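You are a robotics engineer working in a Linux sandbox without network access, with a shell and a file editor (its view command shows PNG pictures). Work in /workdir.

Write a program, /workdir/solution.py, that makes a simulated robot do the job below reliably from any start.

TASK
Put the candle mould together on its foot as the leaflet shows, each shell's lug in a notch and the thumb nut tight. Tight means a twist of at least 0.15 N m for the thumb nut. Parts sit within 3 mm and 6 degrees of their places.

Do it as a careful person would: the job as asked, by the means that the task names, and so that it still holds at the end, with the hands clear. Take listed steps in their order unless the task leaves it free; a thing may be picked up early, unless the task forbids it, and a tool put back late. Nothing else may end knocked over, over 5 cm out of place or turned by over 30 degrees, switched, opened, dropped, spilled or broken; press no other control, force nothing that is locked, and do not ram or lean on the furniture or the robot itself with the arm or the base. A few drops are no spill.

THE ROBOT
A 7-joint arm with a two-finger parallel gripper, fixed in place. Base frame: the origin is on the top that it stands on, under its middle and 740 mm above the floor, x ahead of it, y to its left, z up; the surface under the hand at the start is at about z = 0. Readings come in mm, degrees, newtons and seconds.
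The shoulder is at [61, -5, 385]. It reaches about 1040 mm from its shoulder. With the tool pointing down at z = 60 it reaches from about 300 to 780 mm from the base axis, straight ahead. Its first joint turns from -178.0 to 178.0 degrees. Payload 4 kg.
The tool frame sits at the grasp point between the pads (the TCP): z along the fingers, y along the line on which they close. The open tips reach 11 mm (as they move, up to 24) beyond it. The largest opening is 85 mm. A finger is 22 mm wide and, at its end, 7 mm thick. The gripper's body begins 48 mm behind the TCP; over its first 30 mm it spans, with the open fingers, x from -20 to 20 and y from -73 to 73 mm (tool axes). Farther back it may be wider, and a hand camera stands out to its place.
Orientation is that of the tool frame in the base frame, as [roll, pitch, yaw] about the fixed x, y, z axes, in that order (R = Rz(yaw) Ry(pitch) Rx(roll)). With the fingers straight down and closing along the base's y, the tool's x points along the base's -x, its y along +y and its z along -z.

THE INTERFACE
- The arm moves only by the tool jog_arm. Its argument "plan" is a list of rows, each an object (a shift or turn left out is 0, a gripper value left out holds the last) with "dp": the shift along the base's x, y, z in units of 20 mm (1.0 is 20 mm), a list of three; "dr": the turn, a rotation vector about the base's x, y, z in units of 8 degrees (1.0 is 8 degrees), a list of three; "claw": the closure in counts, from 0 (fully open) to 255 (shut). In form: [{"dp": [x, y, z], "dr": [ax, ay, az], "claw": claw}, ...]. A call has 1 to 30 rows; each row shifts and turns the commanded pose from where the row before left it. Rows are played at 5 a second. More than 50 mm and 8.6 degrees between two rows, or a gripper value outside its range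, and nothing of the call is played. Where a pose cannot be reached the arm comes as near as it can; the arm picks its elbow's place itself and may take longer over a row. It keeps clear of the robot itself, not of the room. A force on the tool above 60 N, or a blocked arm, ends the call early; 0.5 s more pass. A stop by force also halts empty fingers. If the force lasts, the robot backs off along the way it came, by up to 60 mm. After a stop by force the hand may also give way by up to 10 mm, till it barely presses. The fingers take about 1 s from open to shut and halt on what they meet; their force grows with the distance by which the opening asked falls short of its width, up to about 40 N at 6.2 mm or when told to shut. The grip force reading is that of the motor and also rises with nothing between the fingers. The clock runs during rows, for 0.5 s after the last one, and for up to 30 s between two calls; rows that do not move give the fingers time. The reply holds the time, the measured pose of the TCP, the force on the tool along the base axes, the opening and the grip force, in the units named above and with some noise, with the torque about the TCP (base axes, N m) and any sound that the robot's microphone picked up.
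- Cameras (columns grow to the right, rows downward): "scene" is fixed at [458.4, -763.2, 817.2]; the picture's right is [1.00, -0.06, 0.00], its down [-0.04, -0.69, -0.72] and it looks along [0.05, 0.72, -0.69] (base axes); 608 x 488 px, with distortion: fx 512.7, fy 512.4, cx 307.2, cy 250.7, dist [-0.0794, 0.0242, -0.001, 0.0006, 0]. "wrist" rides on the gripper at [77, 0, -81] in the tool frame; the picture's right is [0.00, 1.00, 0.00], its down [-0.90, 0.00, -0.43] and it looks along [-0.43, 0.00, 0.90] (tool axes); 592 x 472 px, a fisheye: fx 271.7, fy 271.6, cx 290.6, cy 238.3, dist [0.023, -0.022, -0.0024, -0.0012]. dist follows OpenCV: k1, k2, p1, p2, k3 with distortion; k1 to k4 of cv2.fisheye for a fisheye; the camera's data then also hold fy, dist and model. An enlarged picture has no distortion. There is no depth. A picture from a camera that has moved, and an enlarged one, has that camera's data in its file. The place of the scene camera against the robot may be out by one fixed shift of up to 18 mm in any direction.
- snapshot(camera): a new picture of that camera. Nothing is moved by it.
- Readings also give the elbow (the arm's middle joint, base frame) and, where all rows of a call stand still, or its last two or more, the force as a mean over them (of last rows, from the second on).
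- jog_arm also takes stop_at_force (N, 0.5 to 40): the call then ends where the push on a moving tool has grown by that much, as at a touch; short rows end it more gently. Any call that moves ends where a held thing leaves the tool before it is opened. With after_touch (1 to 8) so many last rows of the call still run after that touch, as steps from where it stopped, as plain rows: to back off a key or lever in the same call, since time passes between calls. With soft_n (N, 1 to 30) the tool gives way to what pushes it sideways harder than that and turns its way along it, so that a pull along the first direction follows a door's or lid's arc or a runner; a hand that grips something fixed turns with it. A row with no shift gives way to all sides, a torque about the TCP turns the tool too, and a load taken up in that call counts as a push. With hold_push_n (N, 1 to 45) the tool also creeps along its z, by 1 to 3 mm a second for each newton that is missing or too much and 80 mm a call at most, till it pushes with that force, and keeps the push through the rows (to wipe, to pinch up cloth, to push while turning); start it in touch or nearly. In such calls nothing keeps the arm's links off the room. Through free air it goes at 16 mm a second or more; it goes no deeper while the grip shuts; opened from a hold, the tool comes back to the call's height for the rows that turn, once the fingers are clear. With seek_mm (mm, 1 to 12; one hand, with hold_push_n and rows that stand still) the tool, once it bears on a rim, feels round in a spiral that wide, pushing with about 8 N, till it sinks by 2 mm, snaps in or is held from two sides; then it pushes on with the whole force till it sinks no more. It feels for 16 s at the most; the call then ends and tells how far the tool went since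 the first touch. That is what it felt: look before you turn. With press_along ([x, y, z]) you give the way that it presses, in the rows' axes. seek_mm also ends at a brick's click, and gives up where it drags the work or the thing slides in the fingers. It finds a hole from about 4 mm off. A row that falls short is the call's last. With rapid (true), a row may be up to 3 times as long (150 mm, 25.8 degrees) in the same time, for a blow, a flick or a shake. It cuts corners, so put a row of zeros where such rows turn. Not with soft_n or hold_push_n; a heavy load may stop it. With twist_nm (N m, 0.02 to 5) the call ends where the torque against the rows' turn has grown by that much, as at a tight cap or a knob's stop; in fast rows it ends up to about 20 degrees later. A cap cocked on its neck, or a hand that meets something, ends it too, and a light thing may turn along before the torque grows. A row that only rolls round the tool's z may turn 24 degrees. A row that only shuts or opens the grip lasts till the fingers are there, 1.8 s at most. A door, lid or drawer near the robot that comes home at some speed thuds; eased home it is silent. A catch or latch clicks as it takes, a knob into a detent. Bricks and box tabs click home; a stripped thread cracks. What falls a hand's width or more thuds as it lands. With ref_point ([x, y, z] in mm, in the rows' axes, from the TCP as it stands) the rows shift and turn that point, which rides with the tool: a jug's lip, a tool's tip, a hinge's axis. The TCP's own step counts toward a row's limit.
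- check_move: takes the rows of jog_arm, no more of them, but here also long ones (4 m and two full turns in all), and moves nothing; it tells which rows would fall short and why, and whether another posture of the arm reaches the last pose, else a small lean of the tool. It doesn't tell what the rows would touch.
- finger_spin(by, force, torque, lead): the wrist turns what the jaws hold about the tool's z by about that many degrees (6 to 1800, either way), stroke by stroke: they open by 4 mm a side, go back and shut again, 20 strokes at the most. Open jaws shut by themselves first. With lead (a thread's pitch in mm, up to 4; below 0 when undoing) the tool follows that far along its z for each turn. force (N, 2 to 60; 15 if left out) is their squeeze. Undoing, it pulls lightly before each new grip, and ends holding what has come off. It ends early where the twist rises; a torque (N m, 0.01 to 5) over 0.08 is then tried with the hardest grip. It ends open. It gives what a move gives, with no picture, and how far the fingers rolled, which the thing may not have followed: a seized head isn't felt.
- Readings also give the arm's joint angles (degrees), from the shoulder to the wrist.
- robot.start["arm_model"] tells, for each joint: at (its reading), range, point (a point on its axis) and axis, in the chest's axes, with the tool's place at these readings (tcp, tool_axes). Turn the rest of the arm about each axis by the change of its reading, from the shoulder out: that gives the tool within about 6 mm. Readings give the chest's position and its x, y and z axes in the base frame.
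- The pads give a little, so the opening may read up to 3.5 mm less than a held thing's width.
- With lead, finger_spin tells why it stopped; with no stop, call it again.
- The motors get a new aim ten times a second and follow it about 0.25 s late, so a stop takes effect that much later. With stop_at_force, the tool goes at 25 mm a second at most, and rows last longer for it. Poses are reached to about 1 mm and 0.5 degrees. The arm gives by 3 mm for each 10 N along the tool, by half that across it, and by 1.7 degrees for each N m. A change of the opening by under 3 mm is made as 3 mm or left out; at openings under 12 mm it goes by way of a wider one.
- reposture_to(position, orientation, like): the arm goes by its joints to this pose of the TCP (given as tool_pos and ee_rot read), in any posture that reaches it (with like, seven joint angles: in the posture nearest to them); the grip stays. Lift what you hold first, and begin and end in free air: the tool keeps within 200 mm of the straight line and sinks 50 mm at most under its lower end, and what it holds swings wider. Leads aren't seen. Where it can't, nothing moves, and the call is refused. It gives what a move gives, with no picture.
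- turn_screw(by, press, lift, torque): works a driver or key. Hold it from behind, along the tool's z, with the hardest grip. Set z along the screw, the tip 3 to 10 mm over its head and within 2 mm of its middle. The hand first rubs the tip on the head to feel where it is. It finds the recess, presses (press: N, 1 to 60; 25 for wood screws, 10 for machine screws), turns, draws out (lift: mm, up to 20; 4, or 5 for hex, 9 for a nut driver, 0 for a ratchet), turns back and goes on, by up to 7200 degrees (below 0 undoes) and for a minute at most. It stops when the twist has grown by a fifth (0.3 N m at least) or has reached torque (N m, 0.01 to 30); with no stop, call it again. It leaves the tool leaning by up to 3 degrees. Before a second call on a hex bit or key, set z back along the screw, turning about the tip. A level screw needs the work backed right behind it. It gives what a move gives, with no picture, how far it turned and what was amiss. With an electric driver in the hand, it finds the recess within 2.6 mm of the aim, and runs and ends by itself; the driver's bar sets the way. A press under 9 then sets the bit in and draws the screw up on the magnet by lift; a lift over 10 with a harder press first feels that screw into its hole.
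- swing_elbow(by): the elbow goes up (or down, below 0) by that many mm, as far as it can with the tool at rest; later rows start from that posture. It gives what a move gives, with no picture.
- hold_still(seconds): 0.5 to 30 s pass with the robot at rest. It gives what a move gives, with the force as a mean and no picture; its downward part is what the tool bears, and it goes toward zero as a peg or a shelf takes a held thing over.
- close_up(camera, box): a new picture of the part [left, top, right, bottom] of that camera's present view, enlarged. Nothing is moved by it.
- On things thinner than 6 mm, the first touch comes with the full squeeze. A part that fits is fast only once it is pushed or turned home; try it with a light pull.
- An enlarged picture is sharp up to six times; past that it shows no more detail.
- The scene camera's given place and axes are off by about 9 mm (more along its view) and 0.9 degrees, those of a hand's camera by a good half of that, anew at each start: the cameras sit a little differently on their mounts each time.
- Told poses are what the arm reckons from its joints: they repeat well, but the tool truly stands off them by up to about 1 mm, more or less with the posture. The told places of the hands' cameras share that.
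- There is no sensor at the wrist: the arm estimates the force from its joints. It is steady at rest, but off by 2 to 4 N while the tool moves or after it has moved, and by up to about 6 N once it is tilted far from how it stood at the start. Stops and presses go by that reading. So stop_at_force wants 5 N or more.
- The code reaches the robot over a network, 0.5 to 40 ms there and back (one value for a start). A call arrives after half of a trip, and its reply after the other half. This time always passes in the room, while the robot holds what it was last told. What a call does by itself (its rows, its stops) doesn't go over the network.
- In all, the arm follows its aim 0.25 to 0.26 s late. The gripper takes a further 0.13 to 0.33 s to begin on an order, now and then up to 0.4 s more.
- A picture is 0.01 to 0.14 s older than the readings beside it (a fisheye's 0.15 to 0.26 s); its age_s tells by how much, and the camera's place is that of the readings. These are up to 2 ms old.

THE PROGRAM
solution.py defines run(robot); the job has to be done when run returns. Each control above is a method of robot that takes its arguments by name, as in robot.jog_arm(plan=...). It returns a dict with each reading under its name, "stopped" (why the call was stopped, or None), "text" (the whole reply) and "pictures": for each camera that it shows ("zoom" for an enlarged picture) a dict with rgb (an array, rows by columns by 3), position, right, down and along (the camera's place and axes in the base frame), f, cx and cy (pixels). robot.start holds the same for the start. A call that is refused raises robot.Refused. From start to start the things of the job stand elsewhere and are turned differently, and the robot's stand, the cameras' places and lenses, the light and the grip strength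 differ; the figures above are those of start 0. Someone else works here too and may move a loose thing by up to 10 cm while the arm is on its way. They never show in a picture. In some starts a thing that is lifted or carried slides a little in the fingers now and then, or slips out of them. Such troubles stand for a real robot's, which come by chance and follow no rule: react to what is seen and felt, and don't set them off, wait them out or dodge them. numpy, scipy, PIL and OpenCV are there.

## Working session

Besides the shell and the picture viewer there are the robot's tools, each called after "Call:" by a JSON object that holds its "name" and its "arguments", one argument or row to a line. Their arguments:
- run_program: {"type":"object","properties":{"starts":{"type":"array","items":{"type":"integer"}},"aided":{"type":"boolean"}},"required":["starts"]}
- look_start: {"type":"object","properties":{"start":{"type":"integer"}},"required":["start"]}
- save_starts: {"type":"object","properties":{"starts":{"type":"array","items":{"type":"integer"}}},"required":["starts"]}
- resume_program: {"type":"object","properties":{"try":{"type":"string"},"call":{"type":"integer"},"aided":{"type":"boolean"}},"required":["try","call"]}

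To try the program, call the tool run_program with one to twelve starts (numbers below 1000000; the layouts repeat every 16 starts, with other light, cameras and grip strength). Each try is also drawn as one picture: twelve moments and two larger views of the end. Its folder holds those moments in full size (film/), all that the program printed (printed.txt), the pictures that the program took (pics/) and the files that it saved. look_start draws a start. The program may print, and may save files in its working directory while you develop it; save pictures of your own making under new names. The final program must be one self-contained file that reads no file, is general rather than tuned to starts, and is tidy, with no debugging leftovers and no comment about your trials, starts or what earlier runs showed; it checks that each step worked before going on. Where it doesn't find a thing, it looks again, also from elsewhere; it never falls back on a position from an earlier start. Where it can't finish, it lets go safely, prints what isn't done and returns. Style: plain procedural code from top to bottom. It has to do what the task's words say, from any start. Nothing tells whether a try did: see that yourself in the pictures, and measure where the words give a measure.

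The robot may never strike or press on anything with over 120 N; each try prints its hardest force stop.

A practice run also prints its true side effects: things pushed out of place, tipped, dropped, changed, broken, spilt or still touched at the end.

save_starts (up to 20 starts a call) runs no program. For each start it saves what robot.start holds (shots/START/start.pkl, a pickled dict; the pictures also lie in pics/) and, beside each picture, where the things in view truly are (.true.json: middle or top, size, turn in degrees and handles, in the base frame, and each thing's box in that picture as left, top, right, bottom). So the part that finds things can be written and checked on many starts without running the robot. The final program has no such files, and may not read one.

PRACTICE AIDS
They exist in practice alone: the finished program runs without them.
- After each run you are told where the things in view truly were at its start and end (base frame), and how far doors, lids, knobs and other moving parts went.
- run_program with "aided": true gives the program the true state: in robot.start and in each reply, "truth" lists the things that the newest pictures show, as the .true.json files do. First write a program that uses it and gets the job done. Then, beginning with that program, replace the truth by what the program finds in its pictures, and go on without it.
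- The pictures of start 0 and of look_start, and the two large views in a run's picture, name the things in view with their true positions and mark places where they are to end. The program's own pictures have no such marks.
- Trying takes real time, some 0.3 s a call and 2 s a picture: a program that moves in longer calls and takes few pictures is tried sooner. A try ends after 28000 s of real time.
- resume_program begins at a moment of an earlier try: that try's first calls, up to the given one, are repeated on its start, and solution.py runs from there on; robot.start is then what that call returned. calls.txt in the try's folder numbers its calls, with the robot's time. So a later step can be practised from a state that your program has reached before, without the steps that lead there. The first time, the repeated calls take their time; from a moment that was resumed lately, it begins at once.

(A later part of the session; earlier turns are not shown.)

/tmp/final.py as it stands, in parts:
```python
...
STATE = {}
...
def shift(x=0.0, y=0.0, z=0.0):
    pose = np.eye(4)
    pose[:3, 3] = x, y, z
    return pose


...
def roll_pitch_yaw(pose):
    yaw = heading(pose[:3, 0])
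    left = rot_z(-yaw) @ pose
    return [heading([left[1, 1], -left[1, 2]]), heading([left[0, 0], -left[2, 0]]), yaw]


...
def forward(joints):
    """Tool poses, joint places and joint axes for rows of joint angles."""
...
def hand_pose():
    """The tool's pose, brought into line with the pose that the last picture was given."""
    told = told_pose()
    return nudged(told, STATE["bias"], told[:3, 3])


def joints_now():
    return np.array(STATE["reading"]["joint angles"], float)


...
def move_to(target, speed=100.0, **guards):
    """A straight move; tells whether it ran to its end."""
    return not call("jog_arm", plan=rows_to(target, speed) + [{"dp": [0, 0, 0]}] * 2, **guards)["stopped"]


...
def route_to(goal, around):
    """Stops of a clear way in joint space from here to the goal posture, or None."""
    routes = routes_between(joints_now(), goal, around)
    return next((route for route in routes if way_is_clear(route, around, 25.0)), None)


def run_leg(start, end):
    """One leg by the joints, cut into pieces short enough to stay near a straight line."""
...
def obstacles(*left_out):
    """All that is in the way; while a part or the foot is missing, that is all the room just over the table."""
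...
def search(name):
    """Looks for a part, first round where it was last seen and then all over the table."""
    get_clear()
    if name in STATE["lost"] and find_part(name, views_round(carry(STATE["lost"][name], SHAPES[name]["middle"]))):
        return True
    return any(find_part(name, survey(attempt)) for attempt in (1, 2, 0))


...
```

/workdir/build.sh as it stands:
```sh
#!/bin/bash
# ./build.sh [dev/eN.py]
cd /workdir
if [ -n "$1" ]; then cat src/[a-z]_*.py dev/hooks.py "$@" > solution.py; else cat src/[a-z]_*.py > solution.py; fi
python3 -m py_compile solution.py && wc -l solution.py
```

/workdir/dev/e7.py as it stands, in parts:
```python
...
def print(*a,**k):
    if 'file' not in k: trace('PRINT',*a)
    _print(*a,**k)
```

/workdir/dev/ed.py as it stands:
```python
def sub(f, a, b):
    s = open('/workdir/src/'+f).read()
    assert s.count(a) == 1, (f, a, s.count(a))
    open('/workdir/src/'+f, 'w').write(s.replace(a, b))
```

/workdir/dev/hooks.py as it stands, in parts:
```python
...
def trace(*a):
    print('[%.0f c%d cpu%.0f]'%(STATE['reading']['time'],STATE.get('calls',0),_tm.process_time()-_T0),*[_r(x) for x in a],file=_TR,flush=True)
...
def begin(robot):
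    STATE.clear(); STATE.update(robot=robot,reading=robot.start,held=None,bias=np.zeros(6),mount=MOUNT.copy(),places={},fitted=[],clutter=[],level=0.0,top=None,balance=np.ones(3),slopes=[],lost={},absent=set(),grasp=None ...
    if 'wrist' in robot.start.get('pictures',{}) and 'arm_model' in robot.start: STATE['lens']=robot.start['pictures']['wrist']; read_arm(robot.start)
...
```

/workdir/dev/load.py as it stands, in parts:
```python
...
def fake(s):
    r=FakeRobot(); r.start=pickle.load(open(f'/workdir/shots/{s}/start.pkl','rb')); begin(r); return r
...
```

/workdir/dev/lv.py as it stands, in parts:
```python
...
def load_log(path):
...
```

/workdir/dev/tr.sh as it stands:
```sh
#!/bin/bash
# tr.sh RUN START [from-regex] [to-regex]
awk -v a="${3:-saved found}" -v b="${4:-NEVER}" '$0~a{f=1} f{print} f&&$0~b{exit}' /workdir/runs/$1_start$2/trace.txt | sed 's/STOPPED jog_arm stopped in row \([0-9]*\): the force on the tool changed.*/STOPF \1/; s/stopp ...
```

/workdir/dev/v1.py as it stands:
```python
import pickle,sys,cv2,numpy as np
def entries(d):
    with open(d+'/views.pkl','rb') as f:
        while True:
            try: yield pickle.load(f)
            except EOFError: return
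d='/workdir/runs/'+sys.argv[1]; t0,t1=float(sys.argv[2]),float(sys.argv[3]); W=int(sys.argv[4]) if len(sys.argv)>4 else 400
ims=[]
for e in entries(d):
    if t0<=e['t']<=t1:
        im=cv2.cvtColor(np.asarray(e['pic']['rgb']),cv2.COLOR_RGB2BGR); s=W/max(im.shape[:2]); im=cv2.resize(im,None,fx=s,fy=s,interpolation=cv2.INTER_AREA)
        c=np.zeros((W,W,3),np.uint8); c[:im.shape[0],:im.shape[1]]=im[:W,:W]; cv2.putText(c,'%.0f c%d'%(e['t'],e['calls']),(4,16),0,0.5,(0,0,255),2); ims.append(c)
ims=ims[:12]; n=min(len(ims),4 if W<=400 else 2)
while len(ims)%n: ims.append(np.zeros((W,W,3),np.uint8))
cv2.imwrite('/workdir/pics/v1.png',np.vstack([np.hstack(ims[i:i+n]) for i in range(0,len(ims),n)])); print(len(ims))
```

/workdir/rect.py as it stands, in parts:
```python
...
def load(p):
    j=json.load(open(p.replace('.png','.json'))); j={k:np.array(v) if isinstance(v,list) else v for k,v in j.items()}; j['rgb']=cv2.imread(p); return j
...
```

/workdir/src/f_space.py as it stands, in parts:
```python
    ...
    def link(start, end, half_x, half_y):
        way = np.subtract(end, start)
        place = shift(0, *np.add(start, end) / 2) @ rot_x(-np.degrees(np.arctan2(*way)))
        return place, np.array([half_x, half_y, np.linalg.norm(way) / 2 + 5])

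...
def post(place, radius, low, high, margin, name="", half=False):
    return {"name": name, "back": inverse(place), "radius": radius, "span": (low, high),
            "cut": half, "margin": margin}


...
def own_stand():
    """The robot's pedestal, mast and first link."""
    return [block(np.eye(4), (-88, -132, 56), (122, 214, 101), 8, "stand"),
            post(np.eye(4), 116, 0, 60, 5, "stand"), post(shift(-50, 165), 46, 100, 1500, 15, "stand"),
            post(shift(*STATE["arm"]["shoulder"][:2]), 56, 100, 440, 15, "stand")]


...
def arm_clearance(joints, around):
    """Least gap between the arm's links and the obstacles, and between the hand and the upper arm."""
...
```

```bash
cd /workdir; echo 190; W=200 dev/tr.sh 032 190 'saved first_shell' | grep -v "  peg\|    push" | head -90
```

```text
190
[377 c227] saved first_shell
[377 c227] plan second shell None 9.47 0 45.9 False [16.77 61.79 0.0 48.54 0.02 69.72 16.66] [-46.53 -0.98 -35.0 132.75 -0.68 48.1 -40.63]
[385 c232] part second shell [0.71] 0.72 [0.08 0.07 1.12] [696.68 192.98 1.05] 33.51
[387 c234] part second shell [0.6] 0.68 [0.18 -0.03 0.25] [696.86 192.94 1.3] 33.53
[391 c236]   feel [0.63 0.53 -0.68] [1.4 0.0 -0.4]
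[392 c237] gripped 46.1 31.6 [1.1 -0.2 -0.1]
[394 c238] STOPPED jog_arm stopped in row 4: the held thing left the tool
[395 c239] PRINT The second shell has left the fingers.
[395 c239] LOST 35.5 0.1 [696.96 192.84 29.2]
[410 c248] second shell spots [[[680.0 180.0] 1.899999976158142] [[316.0 -308.0] 1.0700000524520874] [[368.0 -236.0] 0.9700000286102295] [[200.0 -568.0] 0.800000011920929]]
[419 c254] inspect second shell [680.0 180.0] 0 1 0.65 [670.37 176.48 0.82] 34.14 loose 0.65 0.11
[419 c254] plan second shell None 9.14 0 45.9 False [15.98 57.11 0.0 58.92 -0.05 64.03 18.2] [-46.53 -0.98 -35.0 132.75 -0.68 48.1 -40.63]
[428 c259] part second shell [0.72] 0.72 [0.87 0.44 0.85] [671.24 176.92 1.67] 34.26
[430 c261] part second shell [0.7] 0.68 [0.09 -0.0 0.31] [671.33 176.92 1.99] 34.25
[434 c263]   feel [0.03 -0.47 0.11] [1.5 -0.3 -0.6]
[435 c264] gripped 46.1 31.5 [1.5 -0.4 -0.2]
[438 c267] in hand second shell 0.68 [0.08 0.33 0.26] [0.21 -0.15 -0.5] w 46.1 32.1
[442 c268] STOPPED reposture_to the held thing left the tool
[442 c268] TEXT ['heard: thud']
[443 c269] PRINT The second shell has left the fingers.
[443 c269] LOST 35.5 0.0 [366.3 -26.64 189.86]
[448 c273] CHECK second shell 0.18 [-0.85 -3.14 11.65] lean 1.43 yaw 6.91
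[452 c277] CHECK second shell 0.11 [-0.76 -3.22 4.93] lean 1.74 yaw 5.38
[452 c278] CHECK wide second shell 0.17 [-9.88 1.15 0.17] lean 1.04
[467 c286] second shell spots [[[440.0 -64.0] 1.909999966621399] [[280.0 -88.0] 0.8799999952316284] [[300.0 -212.0] 0.7799999713897705] [[680.0 236.0] 0.7699999809265137]]
[471 c290] inspect second shell [440.0 -64.0] 0 1 0.12 [418.13 -67.34 -0.69] -16.42 loose 0.18 5.27
[471 c290] inspect second shell [440.0 -64.0] 0 7 0.12 [434.09 -85.93 1.25] 87.37 loose 0.32 5.4
[471 c290] inspect second shell [440.0 -64.0] 95.4 7 0.18 [508.3 -64.73 32.48] 0.54 loose 0.23 84.38
[471 c290] inspect second shell [440.0 -64.0] -90 7 0.11 [466.49 -85.59 -1.02] -41.78 loose 0.16 82.26
[510 c296] inspect second shell [280.0 -88.0] 0 1 0.14 [304.05 -66.18 0.04] -128.37 loose 0.14 3.97
[510 c296] inspect second shell [280.0 -88.0] 0 7 0.19 [306.92 -72.03 13.11] 151.36 loose 0.19 2.46
[510 c296] inspect second shell [280.0 -88.0] 95.4 7 0.14 [281.2 -16.06 44.55] 122.2 loose 0.17 94.03
[510 c296] inspect second shell [280.0 -88.0] -90 7 0.13 [349.42 -33.52 13.51] 165.23 loose 0.16 91.8
[549 c302] inspect second shell [300.0 -212.0] 0 1 0.08 [280.13 -214.51 0.33] 9.18 loose 0.11 5.58
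[549 c302] inspect second shell [300.0 -212.0] 0 7 0.1 [345.69 -208.83 1.13] 168.02 loose 0.13 12.9
[549 c302] inspect second shell [300.0 -212.0] 95.4 7 0.1 [354.22 -236.38 32.67] -30.22 loose 0.11 92.13
[549 c302] inspect second shell [300.0 -212.0] -90 7 0.08 [347.05 -227.09 0.74] 120.86 loose 0.11 98.39
[590 c311] inspect second shell [680.0 236.0] 0 1 0.1 [697.38 255.12 -1.37] -166.34 loose 0.12 6.01
[590 c311] inspect second shell [680.0 236.0] 0 7 0.13 [705.66 269.62 -0.24] -146.16 loose 0.15 11.65
[590 c311] inspect second shell [680.0 236.0] 95.4 7 0.09 [624.95 245.54 31.25] 119.76 loose 0.13 87.66
[590 c311] inspect second shell [680.0 236.0] -90 7 0.09 [699.15 279.01 -0.46] -77.52 loose 0.1 95.01
[647 c331] second shell spots [[[476.0 -68.0] 1.840000033378601] [[280.0 -96.0] 1.0299999713897705] [[-172.0 -96.0] 0.9599999785423279] [[72.0 -120.0] 0.9200000166893005]]
[663 c339] inspect second shell [476.0 -68.0] 0 1 0.06 [480.98 -67.82 0.14] 12.77 loose 0.1 11.6
[663 c339] inspect second shell [476.0 -68.0] 0 7 0.07 [487.82 -61.9 -1.4] 11.86 loose 0.1 7.38
[663 c339] inspect second shell [476.0 -68.0] 95.4 7 0.14 [459.32 -140.74 33.31] -136.08 loose 0.17 92.21
[663 c339] inspect second shell [476.0 -68.0] -90 7 0.08 [401.13 -56.99 0.07] 114.25 loose 0.14 92.51
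[702 c345] inspect second shell [280.0 -96.0] 0 1 0.07 [292.36 -101.48 1.16] 163.77 loose 0.09 12.18
[702 c345] inspect second shell [280.0 -96.0] 0 7 0.13 [319.13 -93.37 14.03] -162.59 loose 0.13 1.65
[702 c345] inspect second shell [280.0 -96.0] 95.4 7 0.14 [333.59 -110.25 43.98] -56.19 loose 0.22 88.38
[702 c345] inspect second shell [280.0 -96.0] -90 7 0.13 [270.65 -23.02 13.13] -111.28 loose 0.17 102.62
[743 c352] inspect second shell [-172.0 -96.0] 0 1 0.05 [-186.93 -95.39 0.85] -0.58 loose 0.05 9.69
[743 c352] inspect second shell [-172.0 -96.0] 0 7 0.06 [-162.64 -71.11 0.38] -120.23 loose 0.07 9.69
[743 c352] inspect second shell [-172.0 -96.0] 95.4 7 0.1 [-163.48 -29.61 34.97] 43.62 loose 0.12 98.92
[743 c352] inspect second shell [-172.0 -96.0] -90 7 0.07 [-99.17 -60.87 0.9] -168.04 loose 0.08 90.6
[780 c358] inspect second shell [72.0 -120.0] 0 1 0.06 [92.43 -139.04 0.64] 104.21 loose 0.1 11.18
[780 c358] inspect second shell [72.0 -120.0] 0 7 0.08 [98.51 -115.16 0.97] -14.82 loose 0.08 8.7
[780 c358] inspect second shell [72.0 -120.0] 95.4 7 0.11 [-1.93 -115.13 32.25] -177.38 loose 0.17 90.02
[780 c358] inspect second shell [72.0 -120.0] -90 7 0.11 [34.2 -105.43 1.61] 5.66 loose 0.12 94.57
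[835 c377] second shell spots [[[444.0 -72.0] 2.259999990463257] [[288.0 -92.0] 1.350000023841858] [[44.0 -296.0] 1.149999976158142] [[472.0 -424.0] 0.9700000286102295]]
[845 c384] inspect second shell [444.0 -72.0] 0 1 0.09 [432.15 -67.59 -0.06] -87.2 loose 0.1 8.51
[845 c384] inspect second shell [444.0 -72.0] 0 7 0.09 [432.41 -67.43 0.17] -99.03 loose 0.09 2.54
[845 c384] inspect second shell [444.0 -72.0] 95.4 7 0.25 [404.29 -68.2 35.47] -177.4 loose 0.3 95.5
[845 c384] inspect second shell [444.0 -72.0] -90 7 0.15 [402.54 -56.02 0.15] 114.89 loose 0.22 90.46
[888 c390] inspect second shell [288.0 -92.0] 0 1 0.12 [309.99 -61.82 -1.63] -156.39 loose 0.15 3.31
[888 c390] inspect second shell [288.0 -92.0] 0 7 0.19 [318.51 -52.45 15.18] -137.48 loose 0.2 2.47
[888 c390] inspect second shell [288.0 -92.0] 95.4 7 0.16 [334.54 -104.17 44.49] -51.3 loose 0.25 84.45
[888 c390] inspect second shell [288.0 -92.0] -90 7 0.12 [264.37 -108.41 12.18] -117.62 loose 0.13 89.5
[924 c396] inspect second shell [44.0 -296.0] 0 1 0.09 [53.92 -289.91 5.89] -148.16 loose 0.14 8.2
[924 c396] inspect second shell [44.0 -296.0] 0 7 0.14 [63.23 -286.91 3.63] 134.92 loose 0.15 1.2
[924 c396] inspect second shell [44.0 -296.0] 95.4 7 0.15 [18.08 -252.36 35.63] 137.59 loose 0.17 95.01
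[924 c396] inspect second shell [44.0 -296.0] -90 7 0.12 [103.98 -219.18 5.2] -106.71 loose 0.16 99.67
[962 c404] inspect second shell [472.0 -424.0] 0 1 0.07 [495.83 -411.96 0.96] -112.55 loose 0.09 10.17
[962 c404] inspect second shell [472.0 -424.0] 0 7 0.1 [500.7 -442.65 1.33] -119.33 loose 0.14 7.69
[962 c404] inspect second shell [472.0 -424.0] 95.4 7 0.21 [541.57 -389.86 30.59] 44.31 loose 0.24 100.19
[962 c404] inspect second shell [472.0 -424.0] -90 7 0.15 [529.0 -453.13 0.69] -41.74 loose 0.16 79.84
[1015 c423] second shell spots [[[460.0 -64.0] 2.119999885559082] [[288.0 -96.0] 1.2899999618530273] [[48.0 -308.0] 1.1399999856948853] [[316.0 -240.0] 1.0199999809265137]]
[1033 c432] inspect second shell [460.0 -64.0] 0 1 0.06 [466.06 -61.41 1.09] -101.21 loose 0.13 9.52
[1033 c432] inspect second shell [460.0 -64.0] 0 7 0.09 [423.48 -89.88 -0.23] 49.78 loose 0.1 1.94
[1033 c432] inspect second shell [460.0 -64.0] 95.4 7 0.19 [404.24 -63.02 33.07] -179.08 loose 0.21 95.39
[1033 c432] inspect second shell [460.0 -64.0] -90 7 0.13 [477.33 -61.62 1.57] -73.22 loose 0.13 86.24
[1080 c439] inspect second shell [288.0 -96.0] 0 1 0.11 [314.17 -82.47 -0.23] 164.4 loose 0.15 13.11
[1080 c439] inspect second shell [288.0 -96.0] 0 7 0.11 [302.69 -72.28 -0.05] 153.84 loose 0.15 6.76
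[1080 c439] inspect second shell [288.0 -96.0] 95.4 7 0.16 [335.04 -103.85 45.93] -57.2 loose 0.16 95.83
[1080 c439] inspect second shell [288.0 -96.0] -90 7 0.14 [347.6 -33.89 13.0] 14.87 loose 0.15 88.07
[1115 c445] inspect second shell [48.0 -308.0] 0 1 0.12 [46.73 -289.99 0.28] -100.89 loose 0.14 6.8
[1115 c445] inspect second shell [48.0 -308.0] 0 7 0.12 [46.73 -289.99 0.28] -100.89 loose 0.14 6.8
[1115 c445] inspect second shell [48.0 -308.0] 95.4 7 0.18 [1.16 -264.48 37.3] 148.64 loose 0.23 91.72
[1115 c445] inspect second shell [48.0 -308.0] -90 7 0.11 [88.0 -313.12 3.46] 124.19 loose 0.16 95.6
[1156 c451] inspect second shell [316.0 -240.0] 0 1 0.1 [328.06 -229.98 -0.63] -157.31 loose 0.12 0.89
[1156 c451] inspect second shell [316.0 -240.0] 0 7 0.13 [322.68 -243.38 0.49] 91.76 loose 0.14 6.13
```

```bash
cd /workdir; for s in 178 179; do grep -h "calibrat" runs/032_start$s/trace.txt | cut -c1-220; done; echo; for d in runs/032_* runs/025_*; do echo -n "$d: "; grep -h "\] foot \[" $d/trace.txt | sed 's/.*tip \[.*, \(.*\)\]/\1/' | awk '{printf "%.1f ",$1-162}'; echo -n " | "; grep -h "CHECK" $d/trace.txt | grep -v wide | sed 's/.*, \(.*\)\] lean.*/\1/' | awk '{printf "%.1f ",$1}'; echo; done; python3 dev/v1.py 032_start190 466 472 600; cp pics/v1.png pics/v2.png; python3 dev/v1.py 032_start190 836 846 600
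```

```text
[39 c23 cpu9] calibration view 330 15 0 0.64 [334.38, 26.27, 13.34]
[44 c26 cpu9] calibration view 300 40 90 0.58 [327.83, 32.19, 0.04]
[47 c29 cpu9] calibration view 250 50 120 0.51 [327.5, 27.98, 0.31]
[53 c32 cpu10] calibration view 330 45 215 0.51 [326.93, 27.9, 0.83]
[56 c35 cpu10] calibration view 250 46 270 0.48 [327.82, 28.72, 0.04]
[59 c38 cpu10] calibration view 230 25 340 0.55 [327.14, 29.21, -1.03]
[59 c38 cpu11] calibrated [0.45, 0.51] [70.18, 2.73, -70.1] [-0.17, 0.05, 0.69] [327.32, 28.09, 0.54] 132.68
[40 c25 cpu8] calibration view 330 15 0 0.72 [325.4, 212.31, -5.31]
[43 c28 cpu9] calibration view 300 40 90 0.6 [323.91, 209.9, -4.4]
[46 c31 cpu9] calibration view 250 50 120 0.54 [323.58, 210.69, 0.35]
[51 c34 cpu9] calibration view 240 50 180 0.52 [322.99, 211.9, 0.36]
[61 c38 cpu10] calibration view 330 45 215 0.5 [323.93, 209.75, 0.44]
[63 c41 cpu10] calibration view 250 46 270 0.5 [323.63, 211.49, -0.28]
[67 c44 cpu10] calibration view 230 25 340 0.54 [322.21, 211.11, -1.46]
[67 c44 cpu12] calibrated [0.45, 0.5] [80.11, -0.06, -88.74] [0.14, -0.21, 0.29] [322.99, 211.2, 0.01] 153.46

runs/032_start176: -162.0 1.3 1.0 1.2 1.1 1.8 0.7 1.1 0.9  | 0.4 0.2 0.3 -0.0 -0.9 0.1 0.6 0.3 
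runs/032_start177: -162.0 1.1 0.9 0.8 1.1 0.3 0.4 0.1 1.4  | 0.1 -0.1 0.4 -0.8 -0.3 -0.1 0.5 -0.8 
runs/032_start178: -162.0 -3.1  | 4.0 4.7 4.2 4.8 4.3 5.1 3.9 4.8 4.2 5.2 3.6 5.0 4.3 5.1 4.2 4.7 4.0 5.0 4.0 5.4 3.9 4.6 4.2 4.8 3.9 4.8 3.8 5.1 
runs/032_start179: -162.0 1.4 2.7 2.9  | 0.9 -1.8 -0.9 
runs/032_start181: -162.0 0.6 0.1 1.7 0.3 1.0 1.5 0.8 0.6  | 0.3 0.8 -0.1 0.5 -0.5 -1.1 0.5 0.1 
runs/032_start182: -162.0 0.6 0.5 -0.2 0.1 -0.9 -0.6 0.2 -0.6  | -0.3 0.1 0.4 0.3 0.6 0.5 0.4 0.6 
runs/032_start183: -162.0 1.0 -0.2 0.7 -1.8 -2.2 0.3 -2.3 -2.6  | -0.4 1.5 0.2 1.1 1.7 -0.5 1.8 3.0 3.2 2.8 3.2 2.4 
runs/032_start185: -162.0 -0.0 0.5 -0.2 -0.2 -0.7 -0.6 0.4 1.3  | 0.6 -0.1 1.6 0.1 0.6 0.7 0.7 -0.1 
runs/032_start186: -162.0 1.2 0.3 0.9 1.4 1.1 1.3 1.0 -0.8  | -0.3 1.0 0.1 -0.3 0.3 -0.4 -0.2 2.0 
runs/032_start188: -162.0 0.5 1.3 0.8 0.8 0.6 -0.4 0.5 0.6  | 0.7 0.1 0.1 0.0 0.1 1.2 0.1 0.3 
runs/032_start190: -162.0 1.6 1.7  | 0.2 0.4 11.7 4.9 
runs/032_start191: -162.0 2.8 1.2 2.1 2.4 1.8 2.1 2.3 2.4  | -0.7 0.4 -0.1 -0.8 -0.3 -0.7 0.8 -0.6 
runs/025_start160: -162.0 -0.3 1.9 2.9 0.7 2.2 3.6 3.7 1.6  | 3.2 3.7 3.3 2.7 0.7 0.0 1.2 -0.7 -1.7 -1.2 1.3 
runs/025_start161: -162.0  | 
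runs/025_start162: -162.0 0.8 0.1 0.9 0.2 0.3 0.7 -0.3 0.8  | 1.5 0.9 0.2 -0.1 -0.1 -0.6 0.1 -0.1 
runs/025_start163: -162.0 1.3 2.1 1.8 1.1 0.0 0.8 1.2 1.8  | 1.0 -0.6 0.7 -0.1 0.8 -0.1 -0.7 -0.6 
runs/025_start164: -162.0 1.2 -0.0 1.4 2.1 2.0 1.7 1.2 1.1 1.4  | 0.8 0.0 -0.2 -1.0 -0.6 -0.4 0.0 0.0 
runs/025_start166: -162.0 1.1 0.6 1.0 0.8 1.2 0.2 0.1 0.6  | -0.8 0.1 -0.8 -0.5 -1.3 -0.2 -0.1 -0.1 
runs/025_start167: -162.0 0.3 0.6  | 0.7 0.4 
runs/025_start168: -162.0 0.3 1.8 0.1 -0.5 0.6 0.6 1.3 0.8  | 0.5 -1.1 0.5 1.2 -1.5 -0.7 -1.9 -0.8 
runs/025_start171: -162.0 -162.0 2.4 1.4 1.4 2.2 1.3 1.5 0.9 2.2  | -0.7 0.2 0.1 -1.6 -0.4 -0.6 -0.6 -1.2 
runs/025_start172: -162.0 1.3 0.9 1.0 0.8 1.0  | -0.1 0.2 -0.0 -0.2 -0.5 
runs/025_start173: -162.0 0.1 -1.4 0.1 0.7 1.0 0.0 -0.2 -1.4  | 1.3 2.0 1.0 -0.3 -0.3 0.0 1.1 2.0 
runs/025_start175: -162.0 -0.9 1.1 -0.0 -1.0 -0.7 -1.6 -0.9 0.1 -1.4  | 2.6 0.1 1.3 2.0 1.9 1.5 3.1 0.9 2.2 
4
2
```

View /workdir/pics/v2.png

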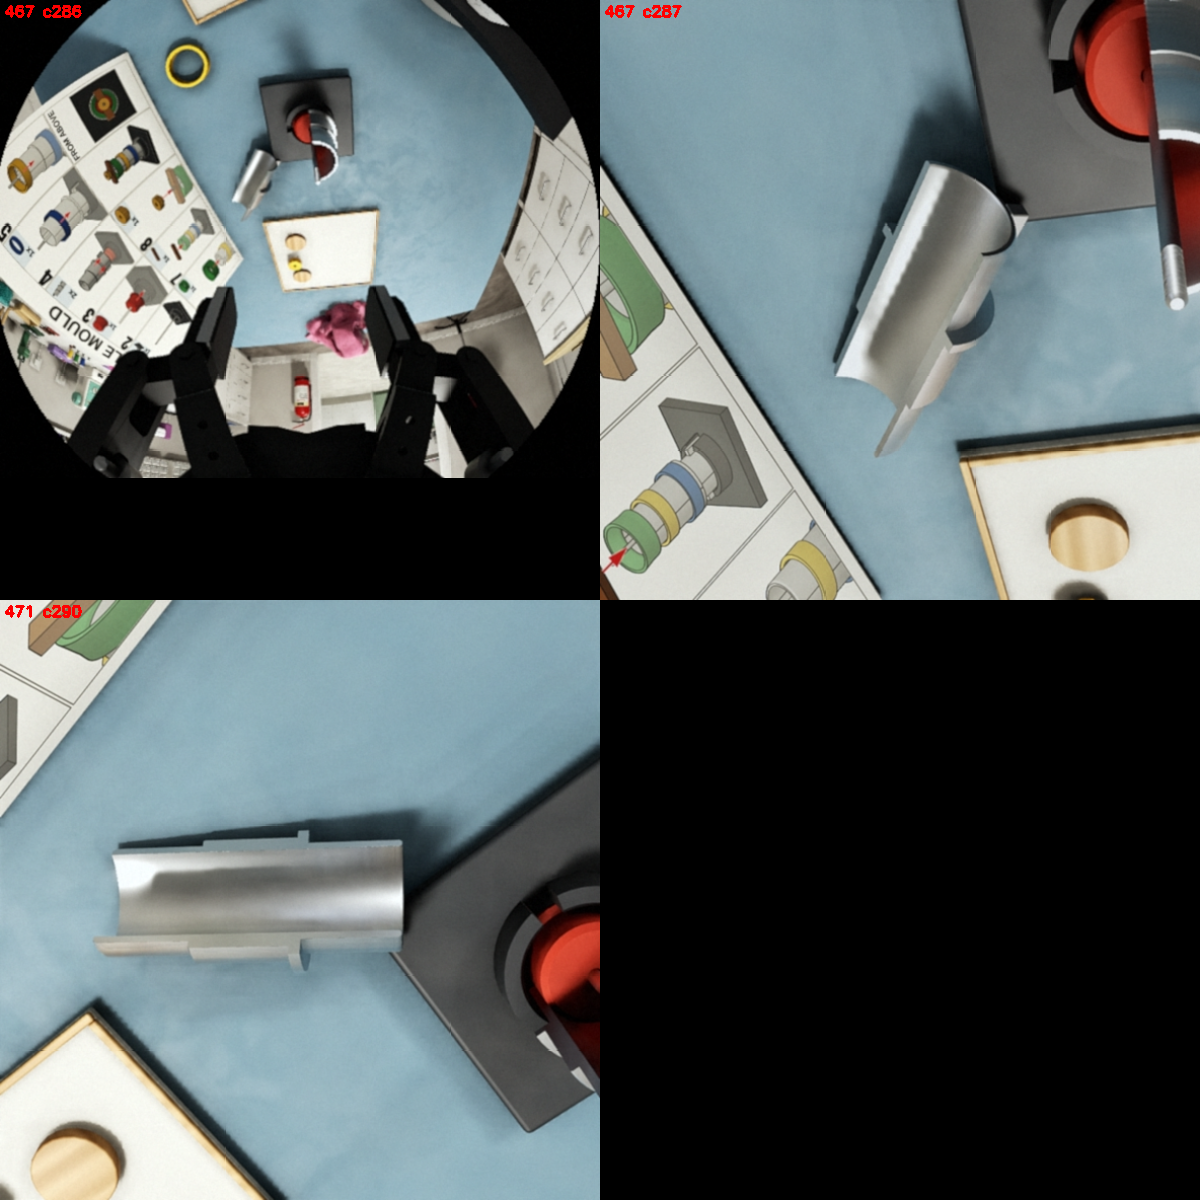

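```bash
cd /workdir; cat > dev/s4.py <<'EOF'
import re,glob,numpy as np
R=[]
for d in sorted(glob.glob('/workdir/runs/0[23][2-5]_start*')):
    try: T=open(d+'/trace.txt').read()
    except: continue
    m=re.search(r'calibrated \[.*?\] (\[.*?\]) (\[.*?\]) (\[.*?\])',T)
    z=[float(x) for x in re.findall(r'\] foot \[.*tip \[.*?, .*?, (.*?)\]',T)]
    if m and z:
        o=np.array(eval(m[1]))-[77,0,-82]; R.append((o@[-.4305,0,.9026],o@[-.9026,0,-.4305],o[1],np.mean(z)-162,z[0]-162,len(z),int(d.split('start')[1])))
R=np.array(sorted(R)); np.set_printoptions(suppress=True,precision=1); print(R); print(np.polyfit(R[:,0],R[:,3],1).round(3).tolist(),np.corrcoef(R[:,0],R[:,3])[0,1],R.std(0))
EOF
python3 dev/s4.py
```

```text
[[-14.4   4.2   0.9   1.8   1.5   8.  126. ]
 [-12.4  -1.   -0.2   0.8   0.6   8.  181. ]
 [ -7.4   0.1  -0.1   2.3   1.4   3.  179. ]
 [ -7.   -0.3  -0.4  -0.1   0.1   8.  173. ]
 [ -5.7  -2.6   1.3   0.1  -0.    8.  185. ]
 [ -3.7  -1.9  -2.2  -0.1   0.6   8.  182. ]
 [ -3.3  -0.4  -2.5  -0.6  -0.9   9.  175. ]
 [ -3.2   0.9   3.2   0.6   0.6   8.  125. ]
 [ -3.1  -2.8  -2.6   1.7   1.6   2.  190. ]
 [ -1.5   2.8  -0.1  -0.9   1.    8.  183. ]
 [ -1.3  -5.3   0.3   2.1   2.8   8.  191. ]
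 [ -0.6  -1.8  -2.3   1.4   1.7   8.  104. ]
 [ -0.4  -2.9   1.5   1.    1.3   5.  172. ]
 [ -0.1  -1.5  -1.7   0.6   0.3   8.  168. ]
 [ -0.1  -0.1   1.1   0.7   1.1   8.  166. ]
 [  0.1  -6.   -7.7   0.8   1.2   8.  186. ]
 [  0.9  -0.4  -1.5   1.2   1.3   8.  176. ]
 [  1.2  -0.    3.    0.5   0.3   2.  167. ]
 [  1.6   4.4  -4.    1.3   1.2   9.  164. ]
 [  3.3   0.    6.7   0.6   0.5   8.  188. ]
 [  4.5  -6.4  -2.9   0.8   1.1   8.  177. ]
 [  6.1   2.1  -1.6   2.   -0.3   8.  160. ]
 [  6.4  -4.6  -1.2   0.1   0.3   8.  121. ]
 [  6.6  -3.6   3.    1.3   1.9   8.  109. ]
 [  6.9   1.1  -5.7   0.4   0.8   8.  162. ]
 [  7.8  -4.3   3.8   0.7   1.7   8.  115. ]
 [  7.9   2.1  -3.    0.3   0.8   8.  110. ]
 [  8.   -1.2  -2.7   1.7   2.4   8.  171. ]
 [ 11.7   0.3   2.3   1.2   1.3   8.  163. ]
 [ 13.7   1.    2.7  -3.1  -3.1   1.  178. ]]
[-0.038, 0.737] -0.2393557935150315 [ 6.4  2.7  3.   1.   1.1  2.1 26.8]
```

```bash
cd /workdir; cat > dev/q9.py <<'EOF'
exec(open('/workdir/dev/load.py').read())
fake(3); STATE.update(pickle.load(open('/workdir/runs/032_start179/state_second_shell.pkl','rb')))
L=load_log('/workdir/runs/032_start179'); e=L[-1]; print(e['t'],e['q'],e['pos'],e['rot'])
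STATE['reading']=dict(STATE['reading'],**{'joint angles':e['q'],'tool_pos':e['pos'],'ee_rot':e['rot'],'gripper_width':76})
goal=np.array([-78.53,48.14,0,123.87,129.46,-49.72,-8.75]); r=route_to(goal,obstacles()); print(np.array(r))
def call(name,**k): print(name,np.round(k['position']),np.round(k['orientation']),np.round(k['like'])); return {'stopped':'x','refused':True}
run_leg(r[0],r[1]); print(STATE['arm']['range'])
P,pl,_=forward(np.linspace(r[0],r[1],9)); print(P[:,:3,3]); print(pl[:,3]); print(pl[:,5])
EOF
python3 dev/q9.py; grep -c "found no way" runs/03[0-2]_*/trace.txt runs/025*/trace.txt | grep -v ":0"
```

```text
473.5 [85.2, 28.7, -1.7, 126.5, 44.3, 49.4, 30.0] [235.3, 255.8, 212.9] [179.9, 34.3, 153.6]
[[ 85.2   28.7   -1.7  126.5   44.3   49.4   30.  ]
 [ 84.95   6.32  -1.7  107.53  31.74  82.39  57.98]
 [-78.52  11.62   0.   108.44 143.91 -89.04 -46.2 ]
 [-78.53  48.14   0.   123.87 129.46 -49.72  -8.75]]
reposture_to [235. 256. 420.] [180.  34. 154.] [ 85.   6.  -2. 108.  32.  82.  58.]
reposture_to [248. 274. 317.] [178.  36. 152.] [ 85.  18.  -2. 117.  38.  66.  44.]
[[-175.  175.]
 [-126.  126.]
 [-175.  175.]
 [   2.  145.]
 [-175.  175.]
 [-117.  117.]
 [-175.  175.]]
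[[235.48 255.76 212.87]
 [241.22 264.11 238.11]
 [245.24 269.91 264.01]
 [247.56 273.21 290.29]
 [248.22 274.11 316.71]
 [247.27 272.71 343.05]
 [244.77 269.12 369.14]
 [240.81 263.43 394.83]
 [235.48 255.76 420.  ]]
[[ 82.27 200.95 753.85]
 [ 80.84 182.74 763.27]
 [ 79.36 164.1  771.78]
 [ 77.82 145.07 779.37]
 [ 76.23 125.7  786.01]
 [ 74.59 106.03 791.7 ]
 [ 72.91  86.1  796.42]
 [ 71.19  65.98 800.16]
 [ 69.43  45.69 802.91]]
[[ 79.22 333.16 468.57]
 [ 79.76 340.06 491.01]
 [ 80.18 345.24 514.75]
 [ 80.46 348.57 539.67]
 [ 80.58 349.91 565.59]
 [ 80.53 349.13 592.35]
 [ 80.31 346.12 619.76]
 [ 79.89 340.81 647.63]
 [ 79.27 333.11 675.75]]
runs/031_start167/trace.txt:10
runs/032_start179/trace.txt:28
runs/025_start166/trace.txt:2
runs/025_start171/trace.txt:4
```

```bash
cd /workdir; cat > dev/e16.py <<'EOF'

def run(robot):
    begin(robot)
    def go(q):
        p=forward(np.array(q,float))[0][0]
        try: r=robot.reposture_to(position=p[:3,3].tolist(),orientation=roll_pitch_yaw(p),like=list(map(float,q)))
        except robot.Refused as e: return 'R'
        STATE['reading']=r
        return ('ok' if np.abs(joints_now()-q).max()<4 else 'other%s'%np.round(joints_now()))+('S' if r['stopped'] else '')
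    move_to(shift(z=150)@hand_pose(),150)
    def Q(a,b,c=0): return np.array([a,b,c,115-b,0,30,0.])
    print(go(Q(0,20)),go(Q(30,20)))
    for c in (0,):
      for b in (0,10,20,30,40,50):
        out=[go(Q(50,b,c))]
        for a in range(60,125,6):
            r=go(Q(a,b,c)); out.append('%d:%s'%(a,r))
            if r!='ok': break
        out.append('back '+go(Q(50,b,c)))
        print(c,b,*out)
EOF
./build.sh dev/e16.py
```

```text
2429 solution.py
```

Call:
{"name": "run_program", "arguments": {
  "starts": [179]
}}

```text
start 179: the program ran to its end; ended at 70 s after 52 calls; force stops 0; side effects: none; picture: runs/033_start179/film.png
truly, at the start (base frame, mm): mould foot middle [322.0, 211.0, 81.0], turned 153.0 degrees; seal plug middle [230.0, 407.0, 19.0], turned 167.0 degrees; mould shell middle [143.0, 323.0, 55.0], turned -35.0 degrees; mould shell middle [403.0, 469.0, 55.0], turned 128.0 degrees; wide blue band middle [322.0, -159.0, 12.0], turned -92.0 degrees; narrow yellow band middle [326.0, -59.0, 12.0], turned -92.0 degrees; pouring collar middle [226.0, -247.0, 11.0], turned -164.0 degrees; wick bar middle [226.0, -55.0, 10.0], turned -92.0 degrees; thumb nut middle [345.0, 550.0, 9.0], turned -100.0 degrees; shell tray middle [289.0, 433.0, 7.0], turned -88.0 degrees
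truly, at the end (base frame, mm): mould foot middle [322.0, 211.0, 81.0], turned 153.0 degrees; seal plug middle [230.0, 407.0, 19.0], turned 167.0 degrees; mould shell middle [143.0, 323.0, 55.0], turned -35.0 degrees; mould shell middle [403.0, 469.0, 55.0], turned 128.0 degrees; wide blue band middle [322.0, -159.0, 12.0], turned -92.0 degrees; narrow yellow band middle [326.0, -59.0, 12.0], turned -92.0 degrees; pouring collar middle [226.0, -247.0, 11.0], turned -164.0 degrees; wick bar middle [226.0, -55.0, 10.0], turned -92.0 degrees; thumb nut middle [345.0, 550.0, 9.0], turned -100.0 degrees; pink daisy t-shirt middle [296.0, 713.0, 32.0], its own corners (two of the hem, then the upper outer ends) [[301.0, 634.0, 1.0], [292.0, 706.0, 1.0], [394.0, 762.0, 1.0], [219.0, 658.0, 1.0]], the middle of its top edge [318.0, 797.0, 5.0], 21% lying open; shell tray middle [289.0, 433.0, 7.0], turned -88.0 degrees
ok ok
0 0 other[ 46.   0.  -4. 115.   0.  30.  -0.] 60:other[ 50.   0. -10. 114.   1.  30.  -1.] back other[ 45.   0.  -5. 115.  -0.  30.   0.]
0 10 ok 60:ok 66:ok 72:other[ 68.  10.  -5. 105.   2.  30.  -2.] back ok
0 20 ok 60:ok 66:ok 72:ok 78:ok 84:R back ok
0 30 ok 60:ok 66:ok 72:ok 78:ok 84:ok 90:ok 96:ok 102:R back ok
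0 40 ok 60:ok 66:ok 72:ok 78:ok 84:ok 90:ok 96:ok 102:ok 108:ok 114:R back ok
0 50 ok 60:ok 66:ok 72:ok 78:ok 84:ok 90:ok 96:ok 102:ok 108:ok 114:R back ok
```

```bash
cd /workdir; cat > dev/e16.py <<'EOF'

def run(robot):
    begin(robot)
    def go(q):
        p=forward(np.array(q,float))[0][0]
        if p[2,3]<330: return 'low'
        try: r=robot.reposture_to(position=p[:3,3].tolist(),orientation=roll_pitch_yaw(p),like=list(map(float,q)))
        except robot.Refused as e: return 'R'
        STATE['reading']=r
        return ('ok' if np.abs(joints_now()-q).max()<2 else 'other%s'%np.round(joints_now()[:4]))+('S' if r['stopped'] else '')
    move_to(shift(z=150)@hand_pose(),150)
    def Q(a,b,c,d): return np.array([a,b,c,d,0,-25 if b+d>105 else 25,0.])
    print(go(Q(0,20,0,90)),go(Q(30,20,0,90)))
    for c,d,bs in ((0,65,(10,20,30,40)),(0,125,(-10,10,20,30)),(35,95,(10,20,30,40)),(70,95,(20,40)),(-35,95,(10,20,30,40)),(-70,95,(10,20,30,45))):
      for b in bs:
        first=go(Q(20,b,c,d)); last=None
        for a in range(28,125,8):
            r=go(Q(a,b,c,d))
            if r!='ok': break
            last=a
        if r!='ok' and go(Q(a-4,b,c,d))=='ok': last=a-4
        print('j3',c,'j4',d,'j2',b,first,'last ok',last,r,go(Q(20,b,c,d)))
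EOF
./build.sh dev/e16.py
```

```text
2431 solution.py
```

Call:
{"name": "run_program", "arguments": {
  "starts": [179]
}}

```text
start 179: the program ran to its end; ended at 233 s after 158 calls; force stops 0; side effects: none; picture: runs/034_start179/film.png
truly, at the start (base frame, mm): mould foot middle [322.0, 211.0, 81.0], turned 153.0 degrees; seal plug middle [230.0, 407.0, 19.0], turned 167.0 degrees; mould shell middle [143.0, 323.0, 55.0], turned -35.0 degrees; mould shell middle [403.0, 469.0, 55.0], turned 128.0 degrees; wide blue band middle [322.0, -159.0, 12.0], turned -92.0 degrees; narrow yellow band middle [326.0, -59.0, 12.0], turned -92.0 degrees; pouring collar middle [226.0, -247.0, 11.0], turned -164.0 degrees; wick bar middle [226.0, -55.0, 10.0], turned -92.0 degrees; thumb nut middle [345.0, 550.0, 9.0], turned -100.0 degrees; shell tray middle [289.0, 433.0, 7.0], turned -88.0 degrees
truly, at the end (base frame, mm): mould foot middle [322.0, 211.0, 81.0], turned 153.0 degrees; seal plug middle [230.0, 407.0, 19.0], turned 167.0 degrees; mould shell middle [143.0, 323.0, 55.0], turned -35.0 degrees; mould shell middle [403.0, 469.0, 55.0], turned 128.0 degrees; wide blue band middle [322.0, -159.0, 12.0], turned -92.0 degrees; narrow yellow band middle [326.0, -59.0, 12.0], turned -92.0 degrees; pouring collar middle [226.0, -247.0, 11.0], turned -164.0 degrees; wick bar middle [226.0, -55.0, 10.0], turned -92.0 degrees; thumb nut middle [345.0, 550.0, 9.0], turned -100.0 degrees
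ok ok
j3 0 j4 65 j2 10 ok last ok 24 other[26. 10. -3. 65.] ok
j3 0 j4 65 j2 20 ok last ok 24 other[27. 20. -2. 65.] ok
j3 0 j4 65 j2 30 ok last ok 24 other[27. 30. -1. 65.] ok
j3 0 j4 65 j2 40 ok last ok 24 other[27. 40. -1. 65.] ok
j3 0 j4 125 j2 -10 ok last ok 40 other[ 40. -10.  -4. 125.] ok
j3 0 j4 125 j2 10 ok last ok 24 other[ 27.  10.  -2. 125.] ok
j3 0 j4 125 j2 20 ok last ok 72 other[ 75.  20.  -2. 125.] ok
j3 0 j4 125 j2 30 low last ok None low low
j3 35 j4 95 j2 10 ok last ok None other[25. 10. 31. 95.] ok
j3 35 j4 95 j2 20 ok last ok 32 other[34. 20. 33. 95.] ok
j3 35 j4 95 j2 30 ok last ok 48 other[51. 30. 33. 95.] ok
j3 35 j4 95 j2 40 ok last ok 60 other[67. 40. 34. 95.] ok
j3 70 j4 95 j2 20 other[19. 19. 68. 95.] last ok 24 other[27. 19. 68. 95.] ok
j3 70 j4 95 j2 40 other[20. 39. 69. 95.] last ok 36 other[44. 39. 68. 95.] other[20. 39. 69. 95.]
j3 -35 j4 95 j2 10 ok last ok 40 other[ 42.  10. -38.  95.] ok
j3 -35 j4 95 j2 20 ok last ok 72 other[ 75.  20. -37.  95.] ok
j3 -35 j4 95 j2 30 ok last ok 92 R ok
j3 -35 j4 95 j2 40 ok last ok 104 R ok
j3 -70 j4 95 j2 10 other[ 22.   9. -68.  95.] last ok 36 R ok
j3 -70 j4 95 j2 20 ok last ok 60 R other[ 20.  20. -69.  95.]
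j3 -70 j4 95 j2 30 other[ 20.  30. -69.  95.] last ok 80 R other[ 20.  29. -69.  95.]
j3 -70 j4 95 j2 45 ok last ok 108 R ok
```

```bash
cd /workdir; cat > /tmp/ed3.py <<'EOF'
exec(open('dev/ed.py').read())
sub('f_space.py','''    """The robot's pedestal, mast and first link."""''','''    """The robot's pedestal, its mast with the wider part on top, and its first link."""''')
sub('f_space.py','''post(shift(-50, 165), 46, 100, 1500, 15, "stand"),
''','''post(shift(-50, 165), 46, 100, 812, 15, "stand"),
            post(shift(-50, 165), 85, 812, 1500, 18, "stand"),
''')
EOF
python3 /tmp/ed3.py; cat > dev/q10.py <<'EOF'
exec(open('/workdir/dev/load.py').read())
fake(3)
for q in [(81,20,0,95),(99,30,0,85),(111,40,0,75),(111,50,0,65),(94,30,-35,95),(106,40,-35,95),(38,10,-70,95),(62,20,-70,95),(82,30,-70,95),(110,45,-70,95),(85,18,-2,117),(85,28.7,-2,126),(68,10,-5,105),(75,20,-37,95),(75,20,0,125)]:
    j=np.array([list(q)+[0,30,0]],float); print(q,[round(float(arm_clearance(j,[b])[0])) for b in own_stand()[2:4]])
EOF
python3 dev/q10.py
```

```text
(81, 20, 0, 95) [17, -17]
(99, 30, 0, 85) [-32, -17]
(111, 40, 0, 75) [-73, 25]
(111, 50, 0, 65) [-64, 85]
(94, 30, -35, 95) [-21, -14]
(106, 40, -35, 95) [-56, 24]
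(38, 10, -70, 95) [-10, -33]
(62, 20, -70, 95) [-27, -24]
(82, 30, -70, 95) [-34, -2]
(110, 45, -70, 95) [-61, 49]
(85, 18, -2, 117) [5, -26]
(85, 28.7, -2, 126) [6, -2]
(68, 10, -5, 105) [41, 8]
(75, 20, -37, 95) [2, -12]
(75, 20, 0, 125) [32, -3]
```

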